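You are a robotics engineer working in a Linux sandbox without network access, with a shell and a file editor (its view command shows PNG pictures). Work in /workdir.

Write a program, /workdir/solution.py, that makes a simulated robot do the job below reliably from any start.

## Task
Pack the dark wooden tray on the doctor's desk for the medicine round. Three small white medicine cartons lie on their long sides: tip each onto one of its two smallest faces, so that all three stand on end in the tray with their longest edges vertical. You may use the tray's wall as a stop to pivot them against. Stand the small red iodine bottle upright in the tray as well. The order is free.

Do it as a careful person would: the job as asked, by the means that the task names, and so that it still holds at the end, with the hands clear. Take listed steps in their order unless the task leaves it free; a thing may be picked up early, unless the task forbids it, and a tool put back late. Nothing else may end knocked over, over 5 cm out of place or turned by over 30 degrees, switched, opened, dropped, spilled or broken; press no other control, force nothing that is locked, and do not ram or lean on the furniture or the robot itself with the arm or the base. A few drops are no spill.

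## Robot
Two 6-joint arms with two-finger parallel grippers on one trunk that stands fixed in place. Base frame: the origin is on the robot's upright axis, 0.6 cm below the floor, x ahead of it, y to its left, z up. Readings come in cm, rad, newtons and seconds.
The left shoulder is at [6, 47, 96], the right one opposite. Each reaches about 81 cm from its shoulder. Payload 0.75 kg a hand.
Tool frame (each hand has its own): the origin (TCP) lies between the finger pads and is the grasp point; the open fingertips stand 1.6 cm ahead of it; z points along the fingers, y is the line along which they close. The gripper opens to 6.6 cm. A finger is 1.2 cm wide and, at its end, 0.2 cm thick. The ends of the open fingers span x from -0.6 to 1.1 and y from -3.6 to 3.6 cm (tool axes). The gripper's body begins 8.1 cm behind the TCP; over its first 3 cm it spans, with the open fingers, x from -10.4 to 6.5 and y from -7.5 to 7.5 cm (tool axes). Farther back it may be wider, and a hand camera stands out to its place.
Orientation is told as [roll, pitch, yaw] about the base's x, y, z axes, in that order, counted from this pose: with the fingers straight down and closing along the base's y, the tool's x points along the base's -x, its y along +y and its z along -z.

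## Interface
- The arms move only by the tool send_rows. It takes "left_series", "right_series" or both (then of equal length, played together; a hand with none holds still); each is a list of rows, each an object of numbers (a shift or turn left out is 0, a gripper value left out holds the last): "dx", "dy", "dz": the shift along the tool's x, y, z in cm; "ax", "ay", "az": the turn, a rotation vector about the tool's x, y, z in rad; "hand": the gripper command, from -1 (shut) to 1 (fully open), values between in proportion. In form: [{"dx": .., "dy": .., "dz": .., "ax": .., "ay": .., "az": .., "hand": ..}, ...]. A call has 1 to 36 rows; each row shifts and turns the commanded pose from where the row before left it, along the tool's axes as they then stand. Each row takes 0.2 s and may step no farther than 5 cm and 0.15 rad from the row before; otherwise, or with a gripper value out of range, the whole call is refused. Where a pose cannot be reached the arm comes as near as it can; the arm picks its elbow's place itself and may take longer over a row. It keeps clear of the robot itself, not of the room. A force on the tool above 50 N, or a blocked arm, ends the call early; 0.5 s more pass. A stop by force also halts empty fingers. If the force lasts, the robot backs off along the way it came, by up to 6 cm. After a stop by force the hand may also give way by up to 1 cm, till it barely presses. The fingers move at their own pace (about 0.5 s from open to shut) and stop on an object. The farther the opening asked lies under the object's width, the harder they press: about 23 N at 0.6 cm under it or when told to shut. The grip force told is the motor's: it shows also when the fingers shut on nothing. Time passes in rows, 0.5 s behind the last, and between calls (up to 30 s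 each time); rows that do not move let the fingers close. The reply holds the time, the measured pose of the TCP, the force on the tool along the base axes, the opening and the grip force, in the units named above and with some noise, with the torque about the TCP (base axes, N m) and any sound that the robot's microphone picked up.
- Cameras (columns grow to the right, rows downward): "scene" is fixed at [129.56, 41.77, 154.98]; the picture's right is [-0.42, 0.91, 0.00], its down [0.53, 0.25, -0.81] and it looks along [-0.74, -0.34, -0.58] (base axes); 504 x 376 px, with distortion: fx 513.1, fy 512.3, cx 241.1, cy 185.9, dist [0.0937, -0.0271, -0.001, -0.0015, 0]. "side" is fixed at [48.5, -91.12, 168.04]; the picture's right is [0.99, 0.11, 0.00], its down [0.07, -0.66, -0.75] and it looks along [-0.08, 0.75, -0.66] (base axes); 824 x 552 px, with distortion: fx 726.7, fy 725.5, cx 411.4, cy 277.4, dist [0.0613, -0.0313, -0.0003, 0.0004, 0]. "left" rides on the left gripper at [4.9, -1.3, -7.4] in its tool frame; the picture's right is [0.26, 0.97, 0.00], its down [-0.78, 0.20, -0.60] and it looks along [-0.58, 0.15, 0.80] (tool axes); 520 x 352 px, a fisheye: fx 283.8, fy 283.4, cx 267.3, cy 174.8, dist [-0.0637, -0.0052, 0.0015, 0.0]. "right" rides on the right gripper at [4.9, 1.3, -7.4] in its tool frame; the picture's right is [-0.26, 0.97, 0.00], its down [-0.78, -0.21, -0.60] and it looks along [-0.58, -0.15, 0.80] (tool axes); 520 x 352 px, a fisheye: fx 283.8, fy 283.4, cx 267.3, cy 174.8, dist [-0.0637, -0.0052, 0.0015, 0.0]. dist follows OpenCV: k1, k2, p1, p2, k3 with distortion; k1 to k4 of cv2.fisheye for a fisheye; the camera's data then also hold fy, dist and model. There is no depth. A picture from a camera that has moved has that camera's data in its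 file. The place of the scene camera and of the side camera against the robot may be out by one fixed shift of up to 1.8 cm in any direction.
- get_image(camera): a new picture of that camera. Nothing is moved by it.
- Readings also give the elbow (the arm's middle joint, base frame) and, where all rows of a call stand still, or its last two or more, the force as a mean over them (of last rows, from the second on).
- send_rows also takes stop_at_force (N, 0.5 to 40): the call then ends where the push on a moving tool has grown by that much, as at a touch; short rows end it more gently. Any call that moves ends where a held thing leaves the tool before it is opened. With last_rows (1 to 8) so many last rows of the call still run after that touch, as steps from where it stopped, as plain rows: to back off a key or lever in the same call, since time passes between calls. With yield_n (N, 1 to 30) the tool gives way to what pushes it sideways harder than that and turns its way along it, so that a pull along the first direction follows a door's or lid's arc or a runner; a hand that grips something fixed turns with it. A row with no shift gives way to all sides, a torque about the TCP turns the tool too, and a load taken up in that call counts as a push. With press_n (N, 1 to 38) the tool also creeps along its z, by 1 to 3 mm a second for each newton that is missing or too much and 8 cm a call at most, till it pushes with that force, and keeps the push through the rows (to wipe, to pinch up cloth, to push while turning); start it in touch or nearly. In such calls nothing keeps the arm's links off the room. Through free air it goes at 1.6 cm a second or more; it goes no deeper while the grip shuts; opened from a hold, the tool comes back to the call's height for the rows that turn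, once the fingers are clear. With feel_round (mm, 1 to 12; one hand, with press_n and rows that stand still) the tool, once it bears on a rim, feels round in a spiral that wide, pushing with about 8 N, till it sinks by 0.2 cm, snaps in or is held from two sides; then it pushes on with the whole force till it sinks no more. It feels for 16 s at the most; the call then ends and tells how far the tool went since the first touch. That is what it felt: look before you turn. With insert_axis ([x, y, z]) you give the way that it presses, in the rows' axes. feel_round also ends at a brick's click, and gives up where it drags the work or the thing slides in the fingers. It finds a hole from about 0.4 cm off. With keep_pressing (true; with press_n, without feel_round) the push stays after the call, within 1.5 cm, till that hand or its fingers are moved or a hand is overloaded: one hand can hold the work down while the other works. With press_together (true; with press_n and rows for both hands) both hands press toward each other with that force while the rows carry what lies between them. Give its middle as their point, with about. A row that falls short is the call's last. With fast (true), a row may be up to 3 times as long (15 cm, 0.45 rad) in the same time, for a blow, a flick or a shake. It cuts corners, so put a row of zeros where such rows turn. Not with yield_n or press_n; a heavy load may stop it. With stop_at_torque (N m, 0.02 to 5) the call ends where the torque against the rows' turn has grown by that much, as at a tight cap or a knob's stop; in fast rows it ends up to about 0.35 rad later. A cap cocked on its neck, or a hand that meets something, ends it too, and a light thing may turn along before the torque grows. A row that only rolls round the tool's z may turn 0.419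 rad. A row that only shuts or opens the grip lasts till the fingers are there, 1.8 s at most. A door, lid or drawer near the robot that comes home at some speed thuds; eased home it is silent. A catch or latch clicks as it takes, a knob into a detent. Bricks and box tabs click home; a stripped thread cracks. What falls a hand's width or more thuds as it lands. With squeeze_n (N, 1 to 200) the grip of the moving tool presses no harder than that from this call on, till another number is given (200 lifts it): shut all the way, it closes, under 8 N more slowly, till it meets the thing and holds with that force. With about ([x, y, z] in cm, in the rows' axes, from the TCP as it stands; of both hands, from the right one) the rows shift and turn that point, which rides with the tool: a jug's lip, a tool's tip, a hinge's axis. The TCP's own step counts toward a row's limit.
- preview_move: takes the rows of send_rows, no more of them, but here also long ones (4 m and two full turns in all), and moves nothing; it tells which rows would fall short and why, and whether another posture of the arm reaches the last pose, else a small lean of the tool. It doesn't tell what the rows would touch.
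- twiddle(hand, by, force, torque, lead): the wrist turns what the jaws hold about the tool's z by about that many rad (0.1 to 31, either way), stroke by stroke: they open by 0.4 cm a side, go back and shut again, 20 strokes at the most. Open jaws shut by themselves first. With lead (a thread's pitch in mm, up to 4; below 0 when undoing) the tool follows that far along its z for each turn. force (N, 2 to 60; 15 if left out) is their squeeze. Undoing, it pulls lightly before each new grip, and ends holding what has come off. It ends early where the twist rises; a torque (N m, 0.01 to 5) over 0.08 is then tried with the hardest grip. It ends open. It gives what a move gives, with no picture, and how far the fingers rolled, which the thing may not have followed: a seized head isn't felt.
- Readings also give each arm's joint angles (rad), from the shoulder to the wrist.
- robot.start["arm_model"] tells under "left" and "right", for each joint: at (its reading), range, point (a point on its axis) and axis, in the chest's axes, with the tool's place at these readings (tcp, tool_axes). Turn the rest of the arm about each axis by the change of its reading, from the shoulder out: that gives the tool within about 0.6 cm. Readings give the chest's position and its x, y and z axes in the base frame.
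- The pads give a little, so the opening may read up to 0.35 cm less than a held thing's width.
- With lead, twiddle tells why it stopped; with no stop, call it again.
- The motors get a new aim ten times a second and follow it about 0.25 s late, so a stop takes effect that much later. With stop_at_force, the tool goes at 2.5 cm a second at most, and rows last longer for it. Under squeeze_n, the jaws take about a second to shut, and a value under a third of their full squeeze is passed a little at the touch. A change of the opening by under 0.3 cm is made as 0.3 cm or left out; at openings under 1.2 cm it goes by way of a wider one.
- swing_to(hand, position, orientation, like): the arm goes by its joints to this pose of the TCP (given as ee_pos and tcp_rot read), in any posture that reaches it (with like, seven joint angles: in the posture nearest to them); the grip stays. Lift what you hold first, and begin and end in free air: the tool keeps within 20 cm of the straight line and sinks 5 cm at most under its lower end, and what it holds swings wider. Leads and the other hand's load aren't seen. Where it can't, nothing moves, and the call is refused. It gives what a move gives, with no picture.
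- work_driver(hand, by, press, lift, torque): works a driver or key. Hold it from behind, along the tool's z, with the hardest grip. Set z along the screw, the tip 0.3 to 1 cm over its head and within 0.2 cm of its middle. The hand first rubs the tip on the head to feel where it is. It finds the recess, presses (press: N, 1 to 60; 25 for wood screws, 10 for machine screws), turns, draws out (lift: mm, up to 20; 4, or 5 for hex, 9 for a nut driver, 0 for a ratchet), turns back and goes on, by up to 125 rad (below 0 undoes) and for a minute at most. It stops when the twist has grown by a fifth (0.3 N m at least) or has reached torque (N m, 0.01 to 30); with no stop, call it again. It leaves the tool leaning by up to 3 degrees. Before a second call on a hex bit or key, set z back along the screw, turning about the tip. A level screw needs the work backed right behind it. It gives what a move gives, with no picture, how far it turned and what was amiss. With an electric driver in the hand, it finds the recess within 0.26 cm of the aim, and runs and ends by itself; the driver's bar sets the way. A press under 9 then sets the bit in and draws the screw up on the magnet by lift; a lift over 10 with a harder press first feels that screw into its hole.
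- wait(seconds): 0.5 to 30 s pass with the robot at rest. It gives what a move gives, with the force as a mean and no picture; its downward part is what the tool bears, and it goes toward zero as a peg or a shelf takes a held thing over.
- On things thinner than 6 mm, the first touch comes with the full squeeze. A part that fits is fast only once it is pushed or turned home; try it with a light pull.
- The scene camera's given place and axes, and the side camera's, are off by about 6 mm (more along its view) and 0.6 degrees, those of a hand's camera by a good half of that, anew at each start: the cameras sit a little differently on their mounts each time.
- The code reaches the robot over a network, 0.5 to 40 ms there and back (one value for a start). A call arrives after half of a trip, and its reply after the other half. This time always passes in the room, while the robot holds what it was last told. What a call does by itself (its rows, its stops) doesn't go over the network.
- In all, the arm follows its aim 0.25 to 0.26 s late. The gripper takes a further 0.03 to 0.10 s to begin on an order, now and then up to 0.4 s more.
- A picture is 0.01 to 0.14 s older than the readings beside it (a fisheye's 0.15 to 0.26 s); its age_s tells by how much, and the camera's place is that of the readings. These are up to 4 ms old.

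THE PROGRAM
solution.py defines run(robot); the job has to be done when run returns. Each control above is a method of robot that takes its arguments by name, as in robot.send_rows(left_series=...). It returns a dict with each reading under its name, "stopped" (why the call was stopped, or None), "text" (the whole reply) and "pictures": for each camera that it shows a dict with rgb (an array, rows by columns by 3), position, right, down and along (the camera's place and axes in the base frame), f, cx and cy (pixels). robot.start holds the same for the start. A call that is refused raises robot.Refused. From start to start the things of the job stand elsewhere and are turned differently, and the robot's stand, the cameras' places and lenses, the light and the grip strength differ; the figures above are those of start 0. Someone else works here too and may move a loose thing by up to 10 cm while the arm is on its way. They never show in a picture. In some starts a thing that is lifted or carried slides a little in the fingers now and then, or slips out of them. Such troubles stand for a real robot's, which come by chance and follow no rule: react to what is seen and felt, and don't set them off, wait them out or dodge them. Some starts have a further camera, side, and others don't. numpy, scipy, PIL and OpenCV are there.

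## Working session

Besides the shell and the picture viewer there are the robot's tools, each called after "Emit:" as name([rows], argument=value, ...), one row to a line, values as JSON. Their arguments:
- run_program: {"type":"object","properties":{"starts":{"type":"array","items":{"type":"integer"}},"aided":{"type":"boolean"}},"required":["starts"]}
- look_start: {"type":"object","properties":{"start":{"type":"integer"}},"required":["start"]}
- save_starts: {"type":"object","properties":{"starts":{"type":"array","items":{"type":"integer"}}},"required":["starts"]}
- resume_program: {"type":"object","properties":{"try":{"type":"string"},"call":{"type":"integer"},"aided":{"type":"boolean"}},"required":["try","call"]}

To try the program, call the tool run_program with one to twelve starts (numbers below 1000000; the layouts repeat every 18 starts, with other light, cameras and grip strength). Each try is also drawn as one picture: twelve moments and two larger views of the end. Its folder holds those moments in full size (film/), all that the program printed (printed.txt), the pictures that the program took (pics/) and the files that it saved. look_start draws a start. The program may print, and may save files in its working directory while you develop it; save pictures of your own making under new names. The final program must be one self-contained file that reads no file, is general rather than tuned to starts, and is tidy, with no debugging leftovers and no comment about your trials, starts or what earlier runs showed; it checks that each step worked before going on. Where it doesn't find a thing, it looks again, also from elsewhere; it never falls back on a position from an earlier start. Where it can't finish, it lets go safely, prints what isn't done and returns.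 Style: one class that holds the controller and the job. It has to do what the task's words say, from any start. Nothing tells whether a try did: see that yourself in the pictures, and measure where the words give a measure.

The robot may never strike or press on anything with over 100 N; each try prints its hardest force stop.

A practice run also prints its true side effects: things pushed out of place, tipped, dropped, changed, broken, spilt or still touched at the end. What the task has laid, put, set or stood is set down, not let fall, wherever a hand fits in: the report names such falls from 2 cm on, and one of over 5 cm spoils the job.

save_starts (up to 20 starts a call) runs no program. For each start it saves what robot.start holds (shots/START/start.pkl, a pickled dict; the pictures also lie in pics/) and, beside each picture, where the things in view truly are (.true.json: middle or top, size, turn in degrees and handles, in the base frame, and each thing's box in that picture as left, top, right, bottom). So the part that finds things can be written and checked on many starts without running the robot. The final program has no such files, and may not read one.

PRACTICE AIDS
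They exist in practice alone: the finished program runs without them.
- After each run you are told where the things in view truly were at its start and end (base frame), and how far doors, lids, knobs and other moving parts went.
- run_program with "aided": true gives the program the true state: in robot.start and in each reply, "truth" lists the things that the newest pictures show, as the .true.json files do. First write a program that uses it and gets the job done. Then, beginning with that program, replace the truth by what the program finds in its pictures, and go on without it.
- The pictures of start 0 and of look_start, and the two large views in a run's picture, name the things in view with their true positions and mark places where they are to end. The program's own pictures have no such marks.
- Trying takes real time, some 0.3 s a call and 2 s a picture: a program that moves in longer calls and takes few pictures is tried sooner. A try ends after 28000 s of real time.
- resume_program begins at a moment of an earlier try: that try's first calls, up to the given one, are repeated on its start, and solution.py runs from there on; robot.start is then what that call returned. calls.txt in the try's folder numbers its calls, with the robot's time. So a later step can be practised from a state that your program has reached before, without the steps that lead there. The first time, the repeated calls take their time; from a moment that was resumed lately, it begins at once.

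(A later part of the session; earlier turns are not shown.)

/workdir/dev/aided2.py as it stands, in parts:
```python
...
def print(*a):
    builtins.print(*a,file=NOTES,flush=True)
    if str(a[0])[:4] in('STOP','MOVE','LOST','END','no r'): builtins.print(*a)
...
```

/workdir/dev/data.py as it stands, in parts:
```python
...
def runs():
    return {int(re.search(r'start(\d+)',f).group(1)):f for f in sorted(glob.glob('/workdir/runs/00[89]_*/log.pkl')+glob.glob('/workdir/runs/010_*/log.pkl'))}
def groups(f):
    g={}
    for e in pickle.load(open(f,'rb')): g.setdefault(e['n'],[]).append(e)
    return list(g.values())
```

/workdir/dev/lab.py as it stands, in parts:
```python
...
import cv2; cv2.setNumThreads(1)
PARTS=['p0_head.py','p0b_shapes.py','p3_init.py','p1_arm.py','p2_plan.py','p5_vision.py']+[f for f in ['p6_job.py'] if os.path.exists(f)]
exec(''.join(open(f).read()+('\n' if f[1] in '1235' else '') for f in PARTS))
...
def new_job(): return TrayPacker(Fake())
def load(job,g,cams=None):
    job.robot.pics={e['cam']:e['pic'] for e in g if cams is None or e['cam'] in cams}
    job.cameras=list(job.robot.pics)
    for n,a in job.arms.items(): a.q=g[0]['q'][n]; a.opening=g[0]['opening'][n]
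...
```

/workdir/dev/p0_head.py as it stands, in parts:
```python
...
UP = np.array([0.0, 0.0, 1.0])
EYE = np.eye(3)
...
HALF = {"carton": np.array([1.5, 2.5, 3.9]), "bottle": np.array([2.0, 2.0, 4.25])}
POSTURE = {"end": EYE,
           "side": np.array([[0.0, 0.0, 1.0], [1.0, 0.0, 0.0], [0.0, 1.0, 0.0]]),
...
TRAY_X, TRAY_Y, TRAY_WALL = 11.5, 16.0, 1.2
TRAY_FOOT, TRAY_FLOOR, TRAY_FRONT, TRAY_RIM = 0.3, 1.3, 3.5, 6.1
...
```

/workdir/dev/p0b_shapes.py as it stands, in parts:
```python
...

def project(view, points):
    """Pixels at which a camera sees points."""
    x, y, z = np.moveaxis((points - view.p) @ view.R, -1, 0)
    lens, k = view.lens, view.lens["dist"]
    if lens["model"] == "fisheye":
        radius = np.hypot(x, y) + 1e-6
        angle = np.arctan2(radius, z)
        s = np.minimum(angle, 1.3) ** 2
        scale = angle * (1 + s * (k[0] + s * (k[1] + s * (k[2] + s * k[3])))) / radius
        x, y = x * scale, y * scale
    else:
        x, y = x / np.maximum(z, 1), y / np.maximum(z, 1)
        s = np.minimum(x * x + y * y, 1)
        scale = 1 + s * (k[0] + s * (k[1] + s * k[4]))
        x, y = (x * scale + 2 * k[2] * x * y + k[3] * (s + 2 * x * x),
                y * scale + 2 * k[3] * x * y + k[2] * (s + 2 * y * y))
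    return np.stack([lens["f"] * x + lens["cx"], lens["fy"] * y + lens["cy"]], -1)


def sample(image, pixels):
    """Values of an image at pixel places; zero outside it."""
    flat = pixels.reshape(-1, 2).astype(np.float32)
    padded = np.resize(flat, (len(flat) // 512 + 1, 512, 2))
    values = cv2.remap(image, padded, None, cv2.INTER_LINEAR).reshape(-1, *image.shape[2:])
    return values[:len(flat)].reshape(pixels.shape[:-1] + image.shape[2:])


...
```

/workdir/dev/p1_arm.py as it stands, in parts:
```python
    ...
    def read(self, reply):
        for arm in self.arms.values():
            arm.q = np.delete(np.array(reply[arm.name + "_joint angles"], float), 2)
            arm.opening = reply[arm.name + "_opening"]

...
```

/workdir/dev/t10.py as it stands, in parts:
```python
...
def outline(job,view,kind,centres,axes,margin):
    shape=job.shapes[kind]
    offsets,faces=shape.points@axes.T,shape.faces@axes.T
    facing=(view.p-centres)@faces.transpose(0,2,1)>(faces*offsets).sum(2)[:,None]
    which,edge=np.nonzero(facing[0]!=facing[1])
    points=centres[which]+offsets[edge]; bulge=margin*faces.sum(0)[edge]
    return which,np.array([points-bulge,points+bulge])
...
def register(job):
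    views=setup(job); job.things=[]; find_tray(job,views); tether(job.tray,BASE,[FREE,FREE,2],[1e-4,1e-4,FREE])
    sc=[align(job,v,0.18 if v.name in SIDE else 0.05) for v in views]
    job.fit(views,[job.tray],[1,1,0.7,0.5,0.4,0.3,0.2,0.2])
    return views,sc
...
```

View /workdir/v/a.png

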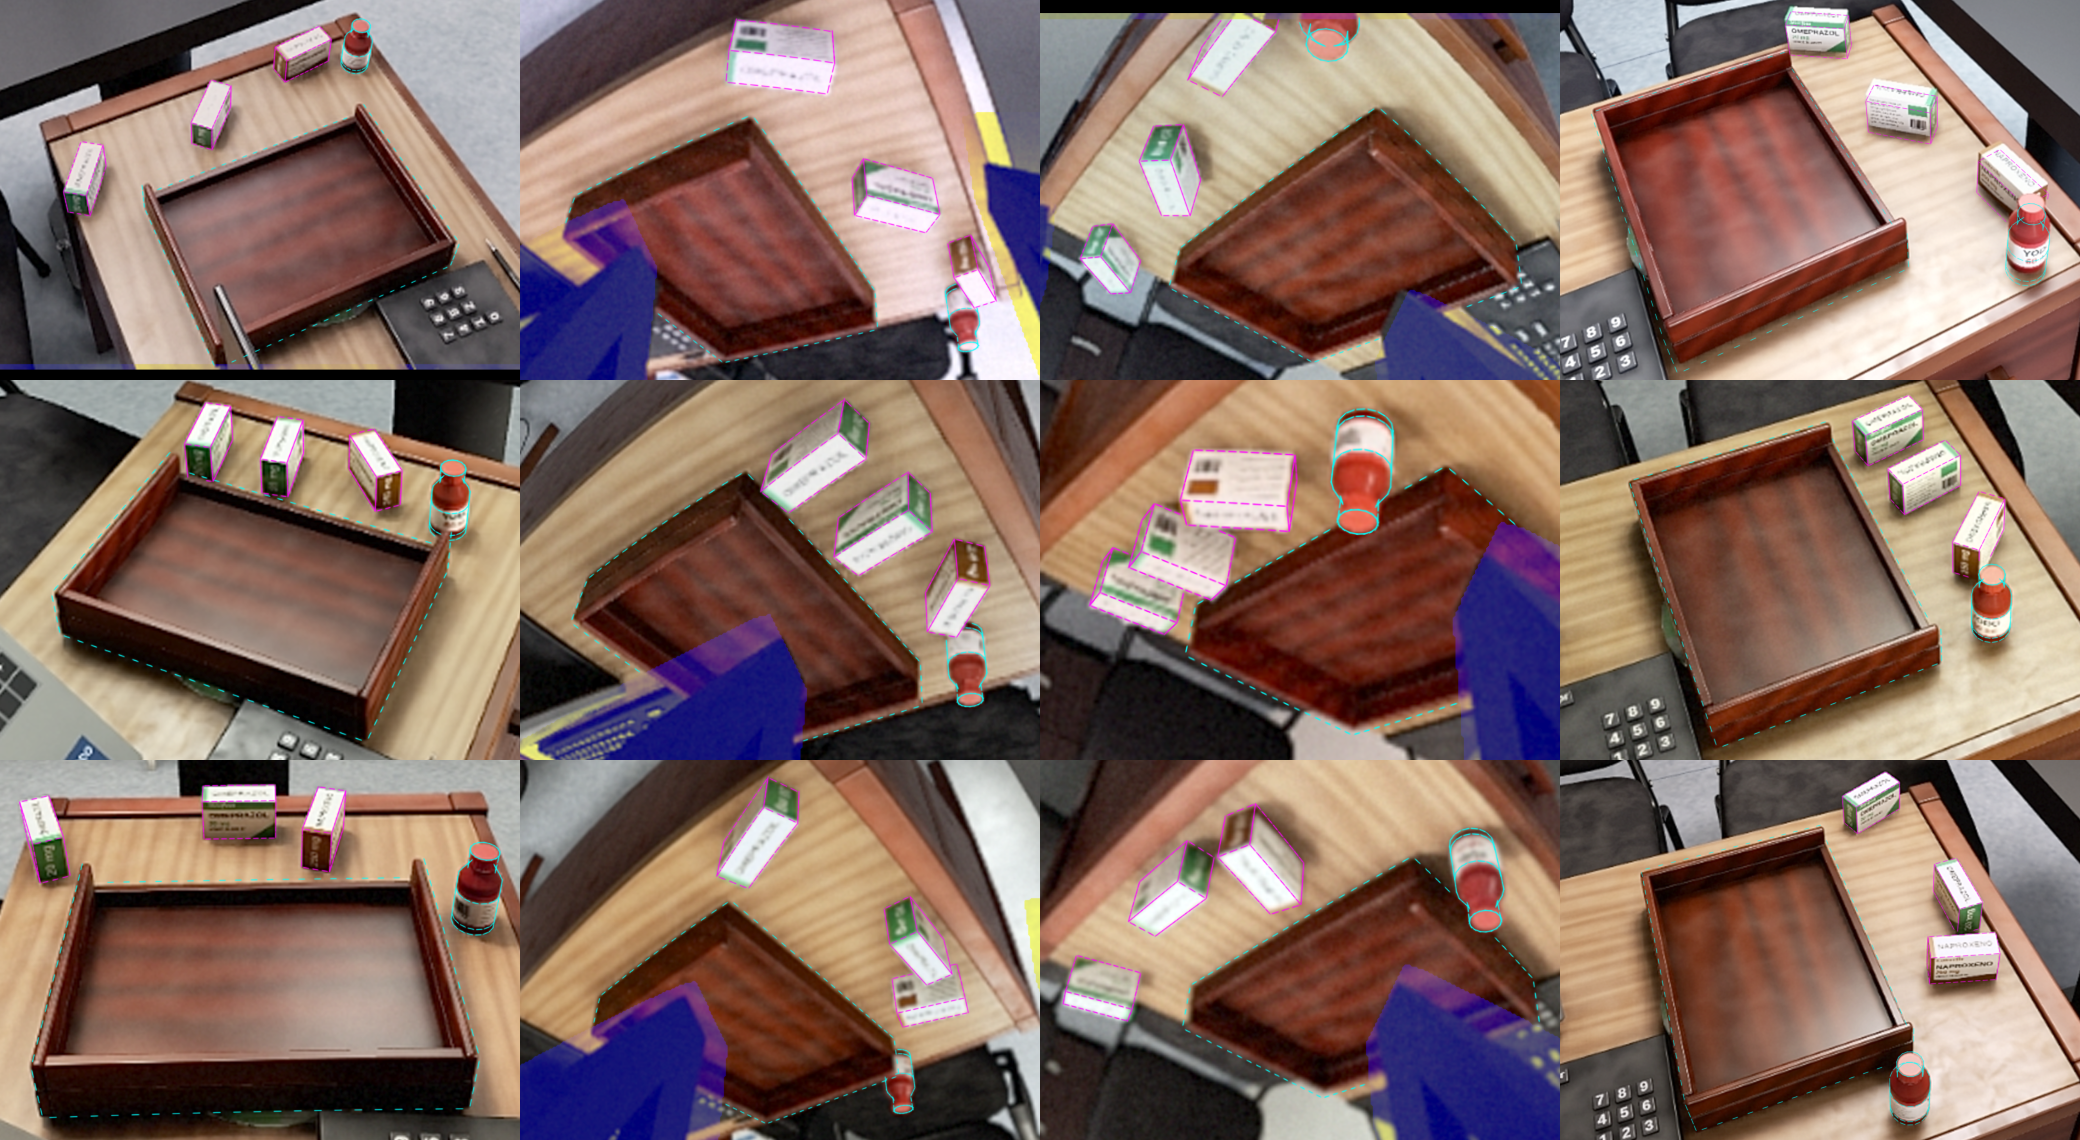

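```bash
cd /workdir/dev && python - <<'E'
s=open('p0b_shapes.py').read()
i=s.index('def project')
s='''def spaced(a, b, spacing):
    """Evenly spaced points between two."""
    count = max(round(np.linalg.norm(b - a) / spacing), 1)
    return a + (np.arange(count)[:, None] + 0.5) / count * (b - a)


def shape_of(lines, spacing):
    """Samples along edges, each given as (from, to, one face's normal, the other's, way out of the shape, sharp).

    A sharp edge shows where either face is seen; any other only where just one is.
    """
    samples = [(point, (b - a) / np.linalg.norm(b - a), *rest) for a, b, *rest in lines for point in spaced(a, b, spacing)]
    points, tangents, one, two, bulges, sharp = map(np.array, zip(*samples))
    return Record(points=points, tangents=tangents, faces=np.array([one, two]), bulges=bulges, sharp=sharp)


def stacked(corners, rings, creased):
    """Edges of a shape made of scaled copies of a polygon; a ring is (scale, z, whether it is sharp)."""
    grid = np.array([[(x * scale, y * scale, z) for x, y in corners] for scale, z, _ in rings])
    after = np.roll(grid, -1, axis=1)
    normals = np.cross(after[1:] - grid[:-1], grid[1:] - after[:-1])
    normals /= np.linalg.norm(normals, axis=2, keepdims=True)
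    for i, j in itertools.product(range(1, len(rings) - 1), range(len(corners))):
        face, below, beside = normals[i, j], normals[i - 1, j], normals[i, j - 1]
        yield grid[i, j], after[i, j], face, below, face + below, rings[i][2]
        if i < len(rings) - 2:
            yield grid[i, j], grid[i + 1, j], face, beside, (face + beside) / (1 + face @ beside), creased


def tray_lines():
    """Edges at which a wall's dark face meets the desk or the wall's lit top."""
    for out, along, rim in ((-EYE[0], TRAY_Y * EYE[1], TRAY_FRONT), (EYE[0], TRAY_Y * EYE[1], TRAY_RIM),
                            (-EYE[1], TRAY_X * EYE[0], TRAY_RIM), (EYE[1], TRAY_X * EYE[0], TRAY_RIM)):
        foot, inner = out * [TRAY_X - 0.1, TRAY_Y, 0], 0.9 * along
        top = foot + (rim - 0.15) * UP
        yield top - inner, top + inner, out, 0 * UP, UP - out, False
        yield top - 1.1 * out - inner, top - 1.1 * out + inner, -out, 0 * UP, UP + out, False
        if out[0] < 1:
            yield foot + TRAY_FOOT * UP - along, foot + TRAY_FOOT * UP + along, out, -UP, out - UP, False


def shapes():
    x, y, z = HALF["carton"]
    carton = stacked([(x, y), (-x, y), (-x, -y), (x, -y)], [(0, -z, True), (1, -z, True), (1, z, True), (0, z, True)], True)
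    radius, _, z = HALF["bottle"]
    circle = [(radius * math.cos(a), radius * math.sin(a)) for a in np.arange(16) * math.pi / 8]
    bottle = stacked(circle, [(scale, height - z, sharp) for scale, height, sharp in BOTTLE_RINGS], False)
    return {"carton": shape_of(carton, 0.9), "bottle": shape_of(bottle, 0.9), "tray": shape_of(tray_lines(), 1.5)}


'''+s[i:]
open('p0b_shapes.py','w').write(s)
s=open('p0_head.py').read()
s=s.replace("POSTURE = {","BOTTLE_RINGS = [(0, 0, True), (1, 0, True), (1, 0.7, True), (1, 3.9, True), (1, 5.3, False), (0.62, 6.6, False),\n                (0.65, 8.5, True), (0, 8.5, True)]\nPOSTURE = {")
open('p0_head.py','w').write(s)
s=open('t10.py').read()
s=s.replace("bulge=margin*faces.sum(0)[edge]","bulge=margin*(shape.bulges@axes.T)[edge]")
open('t10.py','w').write(s)
E
python t10.py 4 8 13 | awk 'NR%2==1'
```

```text
0 0.6 [0.64 0.51 0.56 0.77] [ 0.36  0.34 -0.12] 0.1 ri [0.13 0.22 0.5 ] [2. 0. 1.] le [-0.13  0.06  0.48] [-1. -0. -3.]
2 0.5 [0.74 0.62 0.52 0.54] [0.31 0.37 0.05] -0.5 ri [-0.09  0.07  0.43] [-0. -0.  3.] le [ 0.33 -0.48  0.1 ] [-1. -0.  1.]
3 0.6 [0.56 0.52 0.58 0.67] [-0.13  0.54  0.31] -0.5 ri [ 0.44 -0.67 -0.3 ] [-8. -1.  3.] le [-0.03  0.4   0.91] [-5.  2.  2.]
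4 0.6 [0.48 0.54 0.54 0.65] [-0.65  0.52 -0.76] 0.5 ri [ 0.27 -0.05 -0.15] [-4.  0. -2.] le [-0.42  0.76  0.46] [-1. -1. -0.]
5 0.5 [0.6  0.53 0.51 0.55] [-0.48 -0.14 -0.31] -0.2 ri [ 0.04 -0.21  0.24] [ 1.  1. -1.] le [-0.11  0.07  0.42] [-2.  1.  2.]
6 0.5 [0.55 0.42 0.44 0.6 ] [-0.54 -0.01  0.58] -0.3 ri [-0.24 -0.27  0.24] [-1.  2.  1.] le [ 0.16 -0.22  0.07] [-1. -4. -2.]
7 0.5 [0.49 0.57 0.49 0.48] [ 0.32 -0.23 -0.29] -0.5 ri [0.64 0.03 0.27] [-1. -2. -2.] le [0.   0.13 0.64] [-0. -2. -2.]
8 0.5 [0.68 0.54 0.55 0.76] [-0.28  0.19  0.69] -0.2 ri [ 0.03 -0.44  0.34] [-3. -0.  2.] le [-0.37  0.45 -0.12] [ 2.  2. -1.]
10 0.5 [0.58 0.53 0.54 0.59] [ 0.01 -0.55  0.36] 0.4 ri [0.15 0.66 0.65] [ 2. -2. -0.] le [ 0.28 -0.32  0.42] [ 0.  0. -1.]
11 0.6 [0.49 0.46 0.53 0.69] [-1.29  0.06  0.47] -0.2 ri [ 0.18 -0.47  0.11] [-2. -2.  3.] le [-0.42  0.84  0.47] [ 1. -1. -2.]
12 0.5 [0.58 0.52 0.52 0.51] [0.01 0.28 0.57] 0.2 ri [0.43 0.15 0.18] [-1. -0.  1.] le [ 0.07 -0.14  0.6 ] [-3.  2. -1.]
13 0.5 [0.64 0.59 0.51 0.6 ] [ 0.06 -0.57  1.19] 0.3 ri [ 0.41 -0.34  0.4 ] [-2.  1. -3.] le [-0.28 -0.13  0.41] [-3.  1.  1.]
14 0.5 [0.75 0.47 0.57 0.58] [-0.14  0.22 -0.11] -0.5 ri [-0.22 -0.27  0.73] [3. 1. 0.] le [0.16 0.55 0.57] [ 1. -3. -1.]
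15 0.5 [0.59 0.47 0.49 0.56] [ 0.09  0.03 -0.02] 0.2 ri [0.15 0.02 0.2 ] [ 0.  2. -1.] le [ 0.27 -0.26  0.61] [-1. -2. -3.]
16 0.6 [0.6  0.66 0.5  0.5 ] [-0.26 -0.29 -0.03] -0.4 ri [ 0.09 -0.53  0.11] [-1.  1. -1.] le [-0.21 -0.02  0.87] [-3. -1. -0.]
17 0.6 [0.55 0.5  0.57 0.51] [-0.73  0.29 -0.65] -0.3 ri [-0.27 -0.02  0.26] [ 1.  2. -1.] le [-0.27  0.66  0.25] [0. 0. 2.]
19 0.5 [0.72 0.52 0.45 0.63] [ 0.18 -0.4   0.15] -0.7 ri [-0.08 -0.82  0.21] [-2.  0.  2.] le [-0.12  0.51  0.52] [-1.  2.  1.]
```

View /workdir/v/a.png

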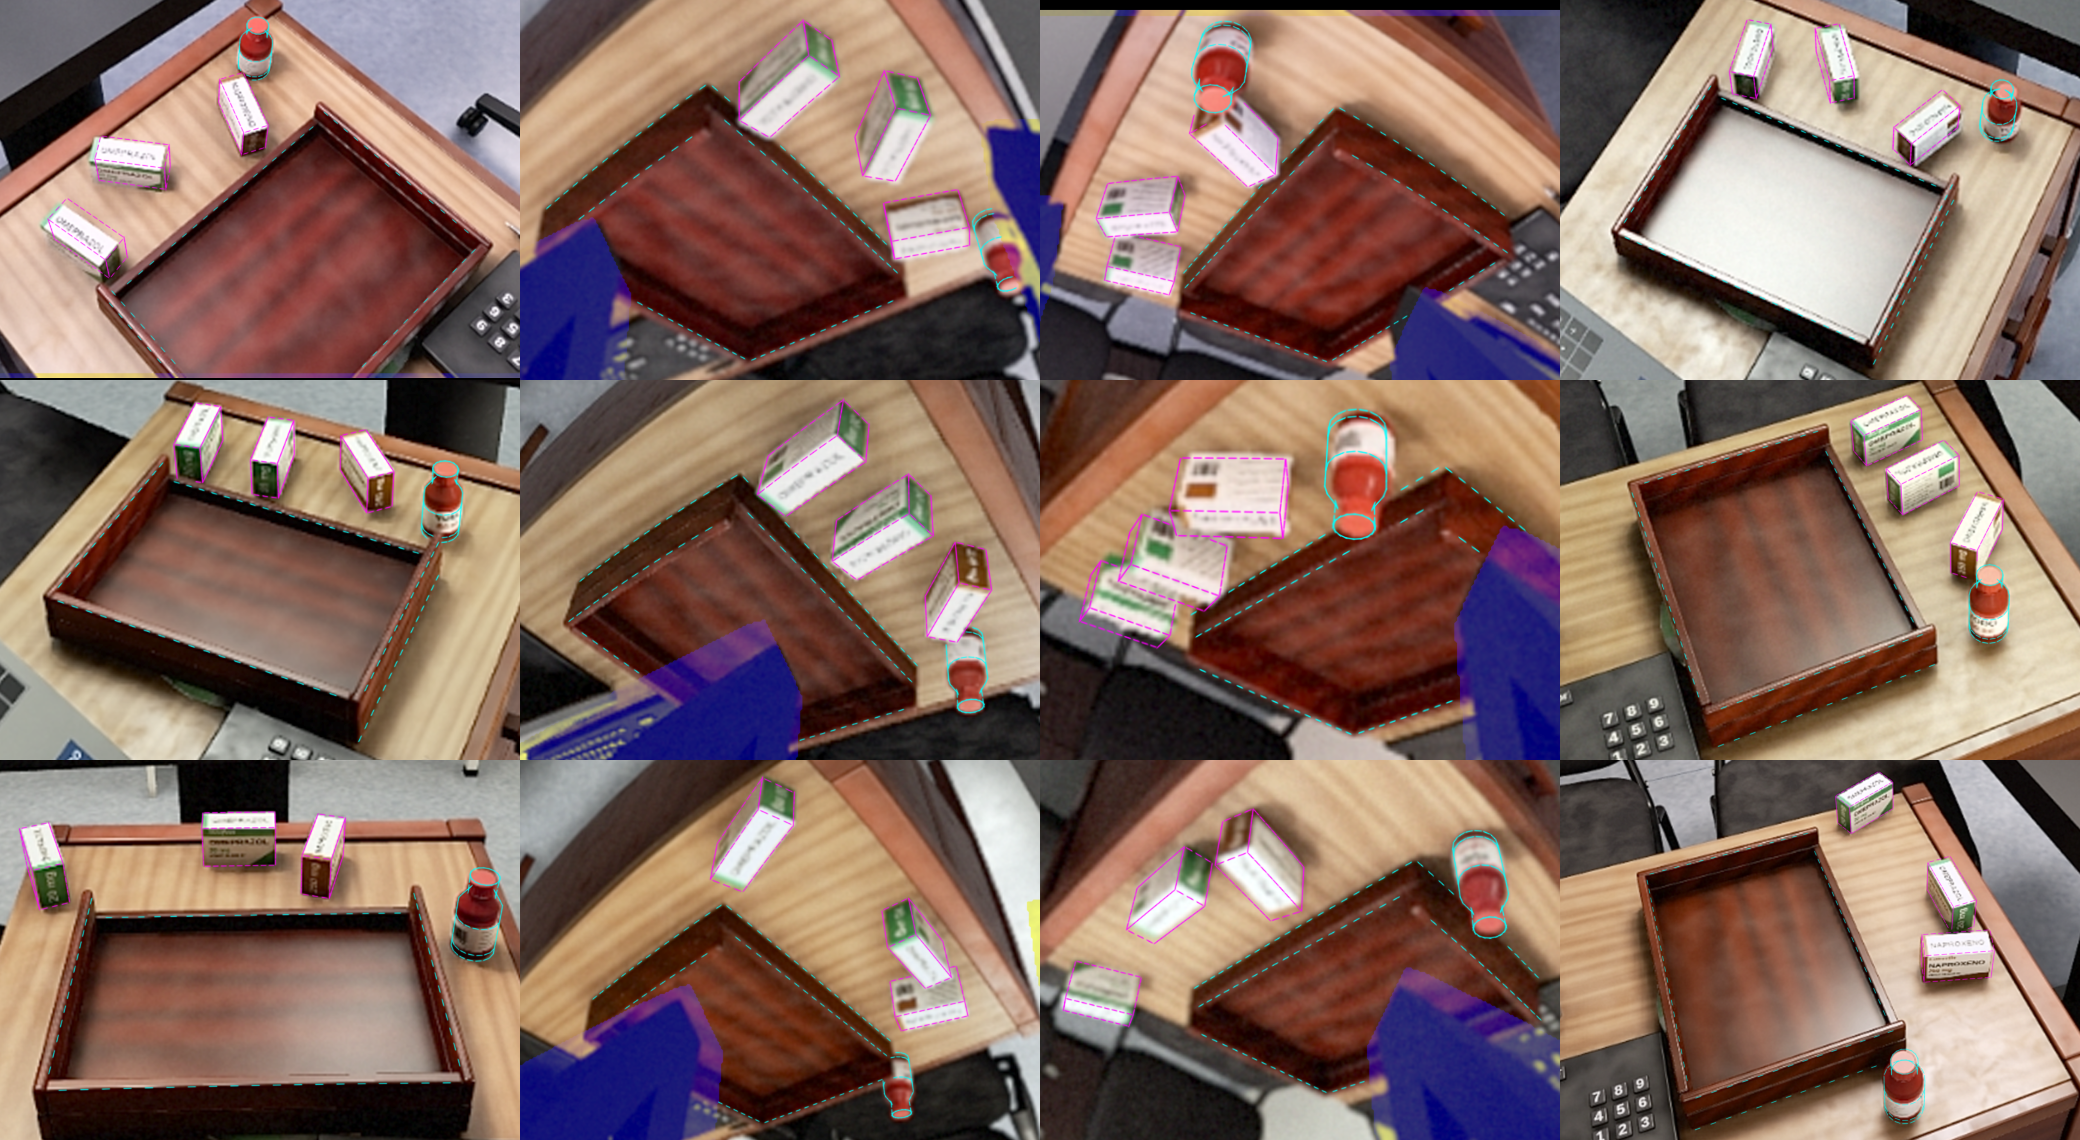

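```bash
cd /workdir/dev && cat > t12.py <<'E'
from t10 import *
R=runs(); ims=[]
for s in map(int,sys.argv[1:]):
    G=[g for g in groups(R[s]) if g[0]['tag']=='survey']
    job=new_job(); load(job,G[2]); views,sc=register(job)
    row=[[],[],[]]
    for v in views:
        ring=np.array([(x,y,0) for x in np.arange(-24,10,1.) for y in np.arange(-22,23,1.) if x<-14 or abs(y)>18])
        u=project(v,job.tray.p+ring@job.tray.R.T); ok=sample(v.free,u)>.99
        desk=np.median(sample(v.colour,u)[ok],0); print(s,v.name,desk)
        c=v.colour-desk
        U=u[ok]; U=np.vstack([U,project(v,job.tray.p+np.array([[11,16,8],[11,-16,8],[-30,0,5]])@job.tray.R.T)]); cc=(U.min(0)+U.max(0))/2; k=min(np.array([340,240])/np.ptp(U,axis=0))
        M=np.array([[k,0,170-cc[0]*k],[0,k,120-cc[1]*k]]); w=lambda im:cv2.warpAffine(im,M,(340,240),flags=cv2.INTER_CUBIC)
        g=lambda x:cv2.cvtColor(np.clip(x*255,0,255).astype(np.uint8),cv2.COLOR_GRAY2BGR)
        row[0].append(w(v.lens['rgb'][:,:,::-1].copy())); row[1].append(w(g(0.5-c[...,1]))); row[2].append(w(g(0.5-c[...,2]*0.8)))
    ims+=[x for t in zip(*row) for x in t]
cv2.imwrite('../v/a.png',grid(ims,6))
E
python t12.py 4 6 15
```

```text
4 scene [5.34 0.29 0.29]
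4 right [5.27 0.28 0.39]
4 left [5.26 0.33 0.36]
4 side [5.37 0.12 0.31]
6 scene [5.43 0.09 0.29]
6 right [5.24 0.24 0.32]
6 left [5.31 0.11 0.46]
6 side [5.31 0.07 0.38]
15 scene [5.4  0.2  0.43]
15 right [5.15 0.26 0.48]
15 left [5.2  0.34 0.36]
15 side [5.26 0.23 0.37]
```

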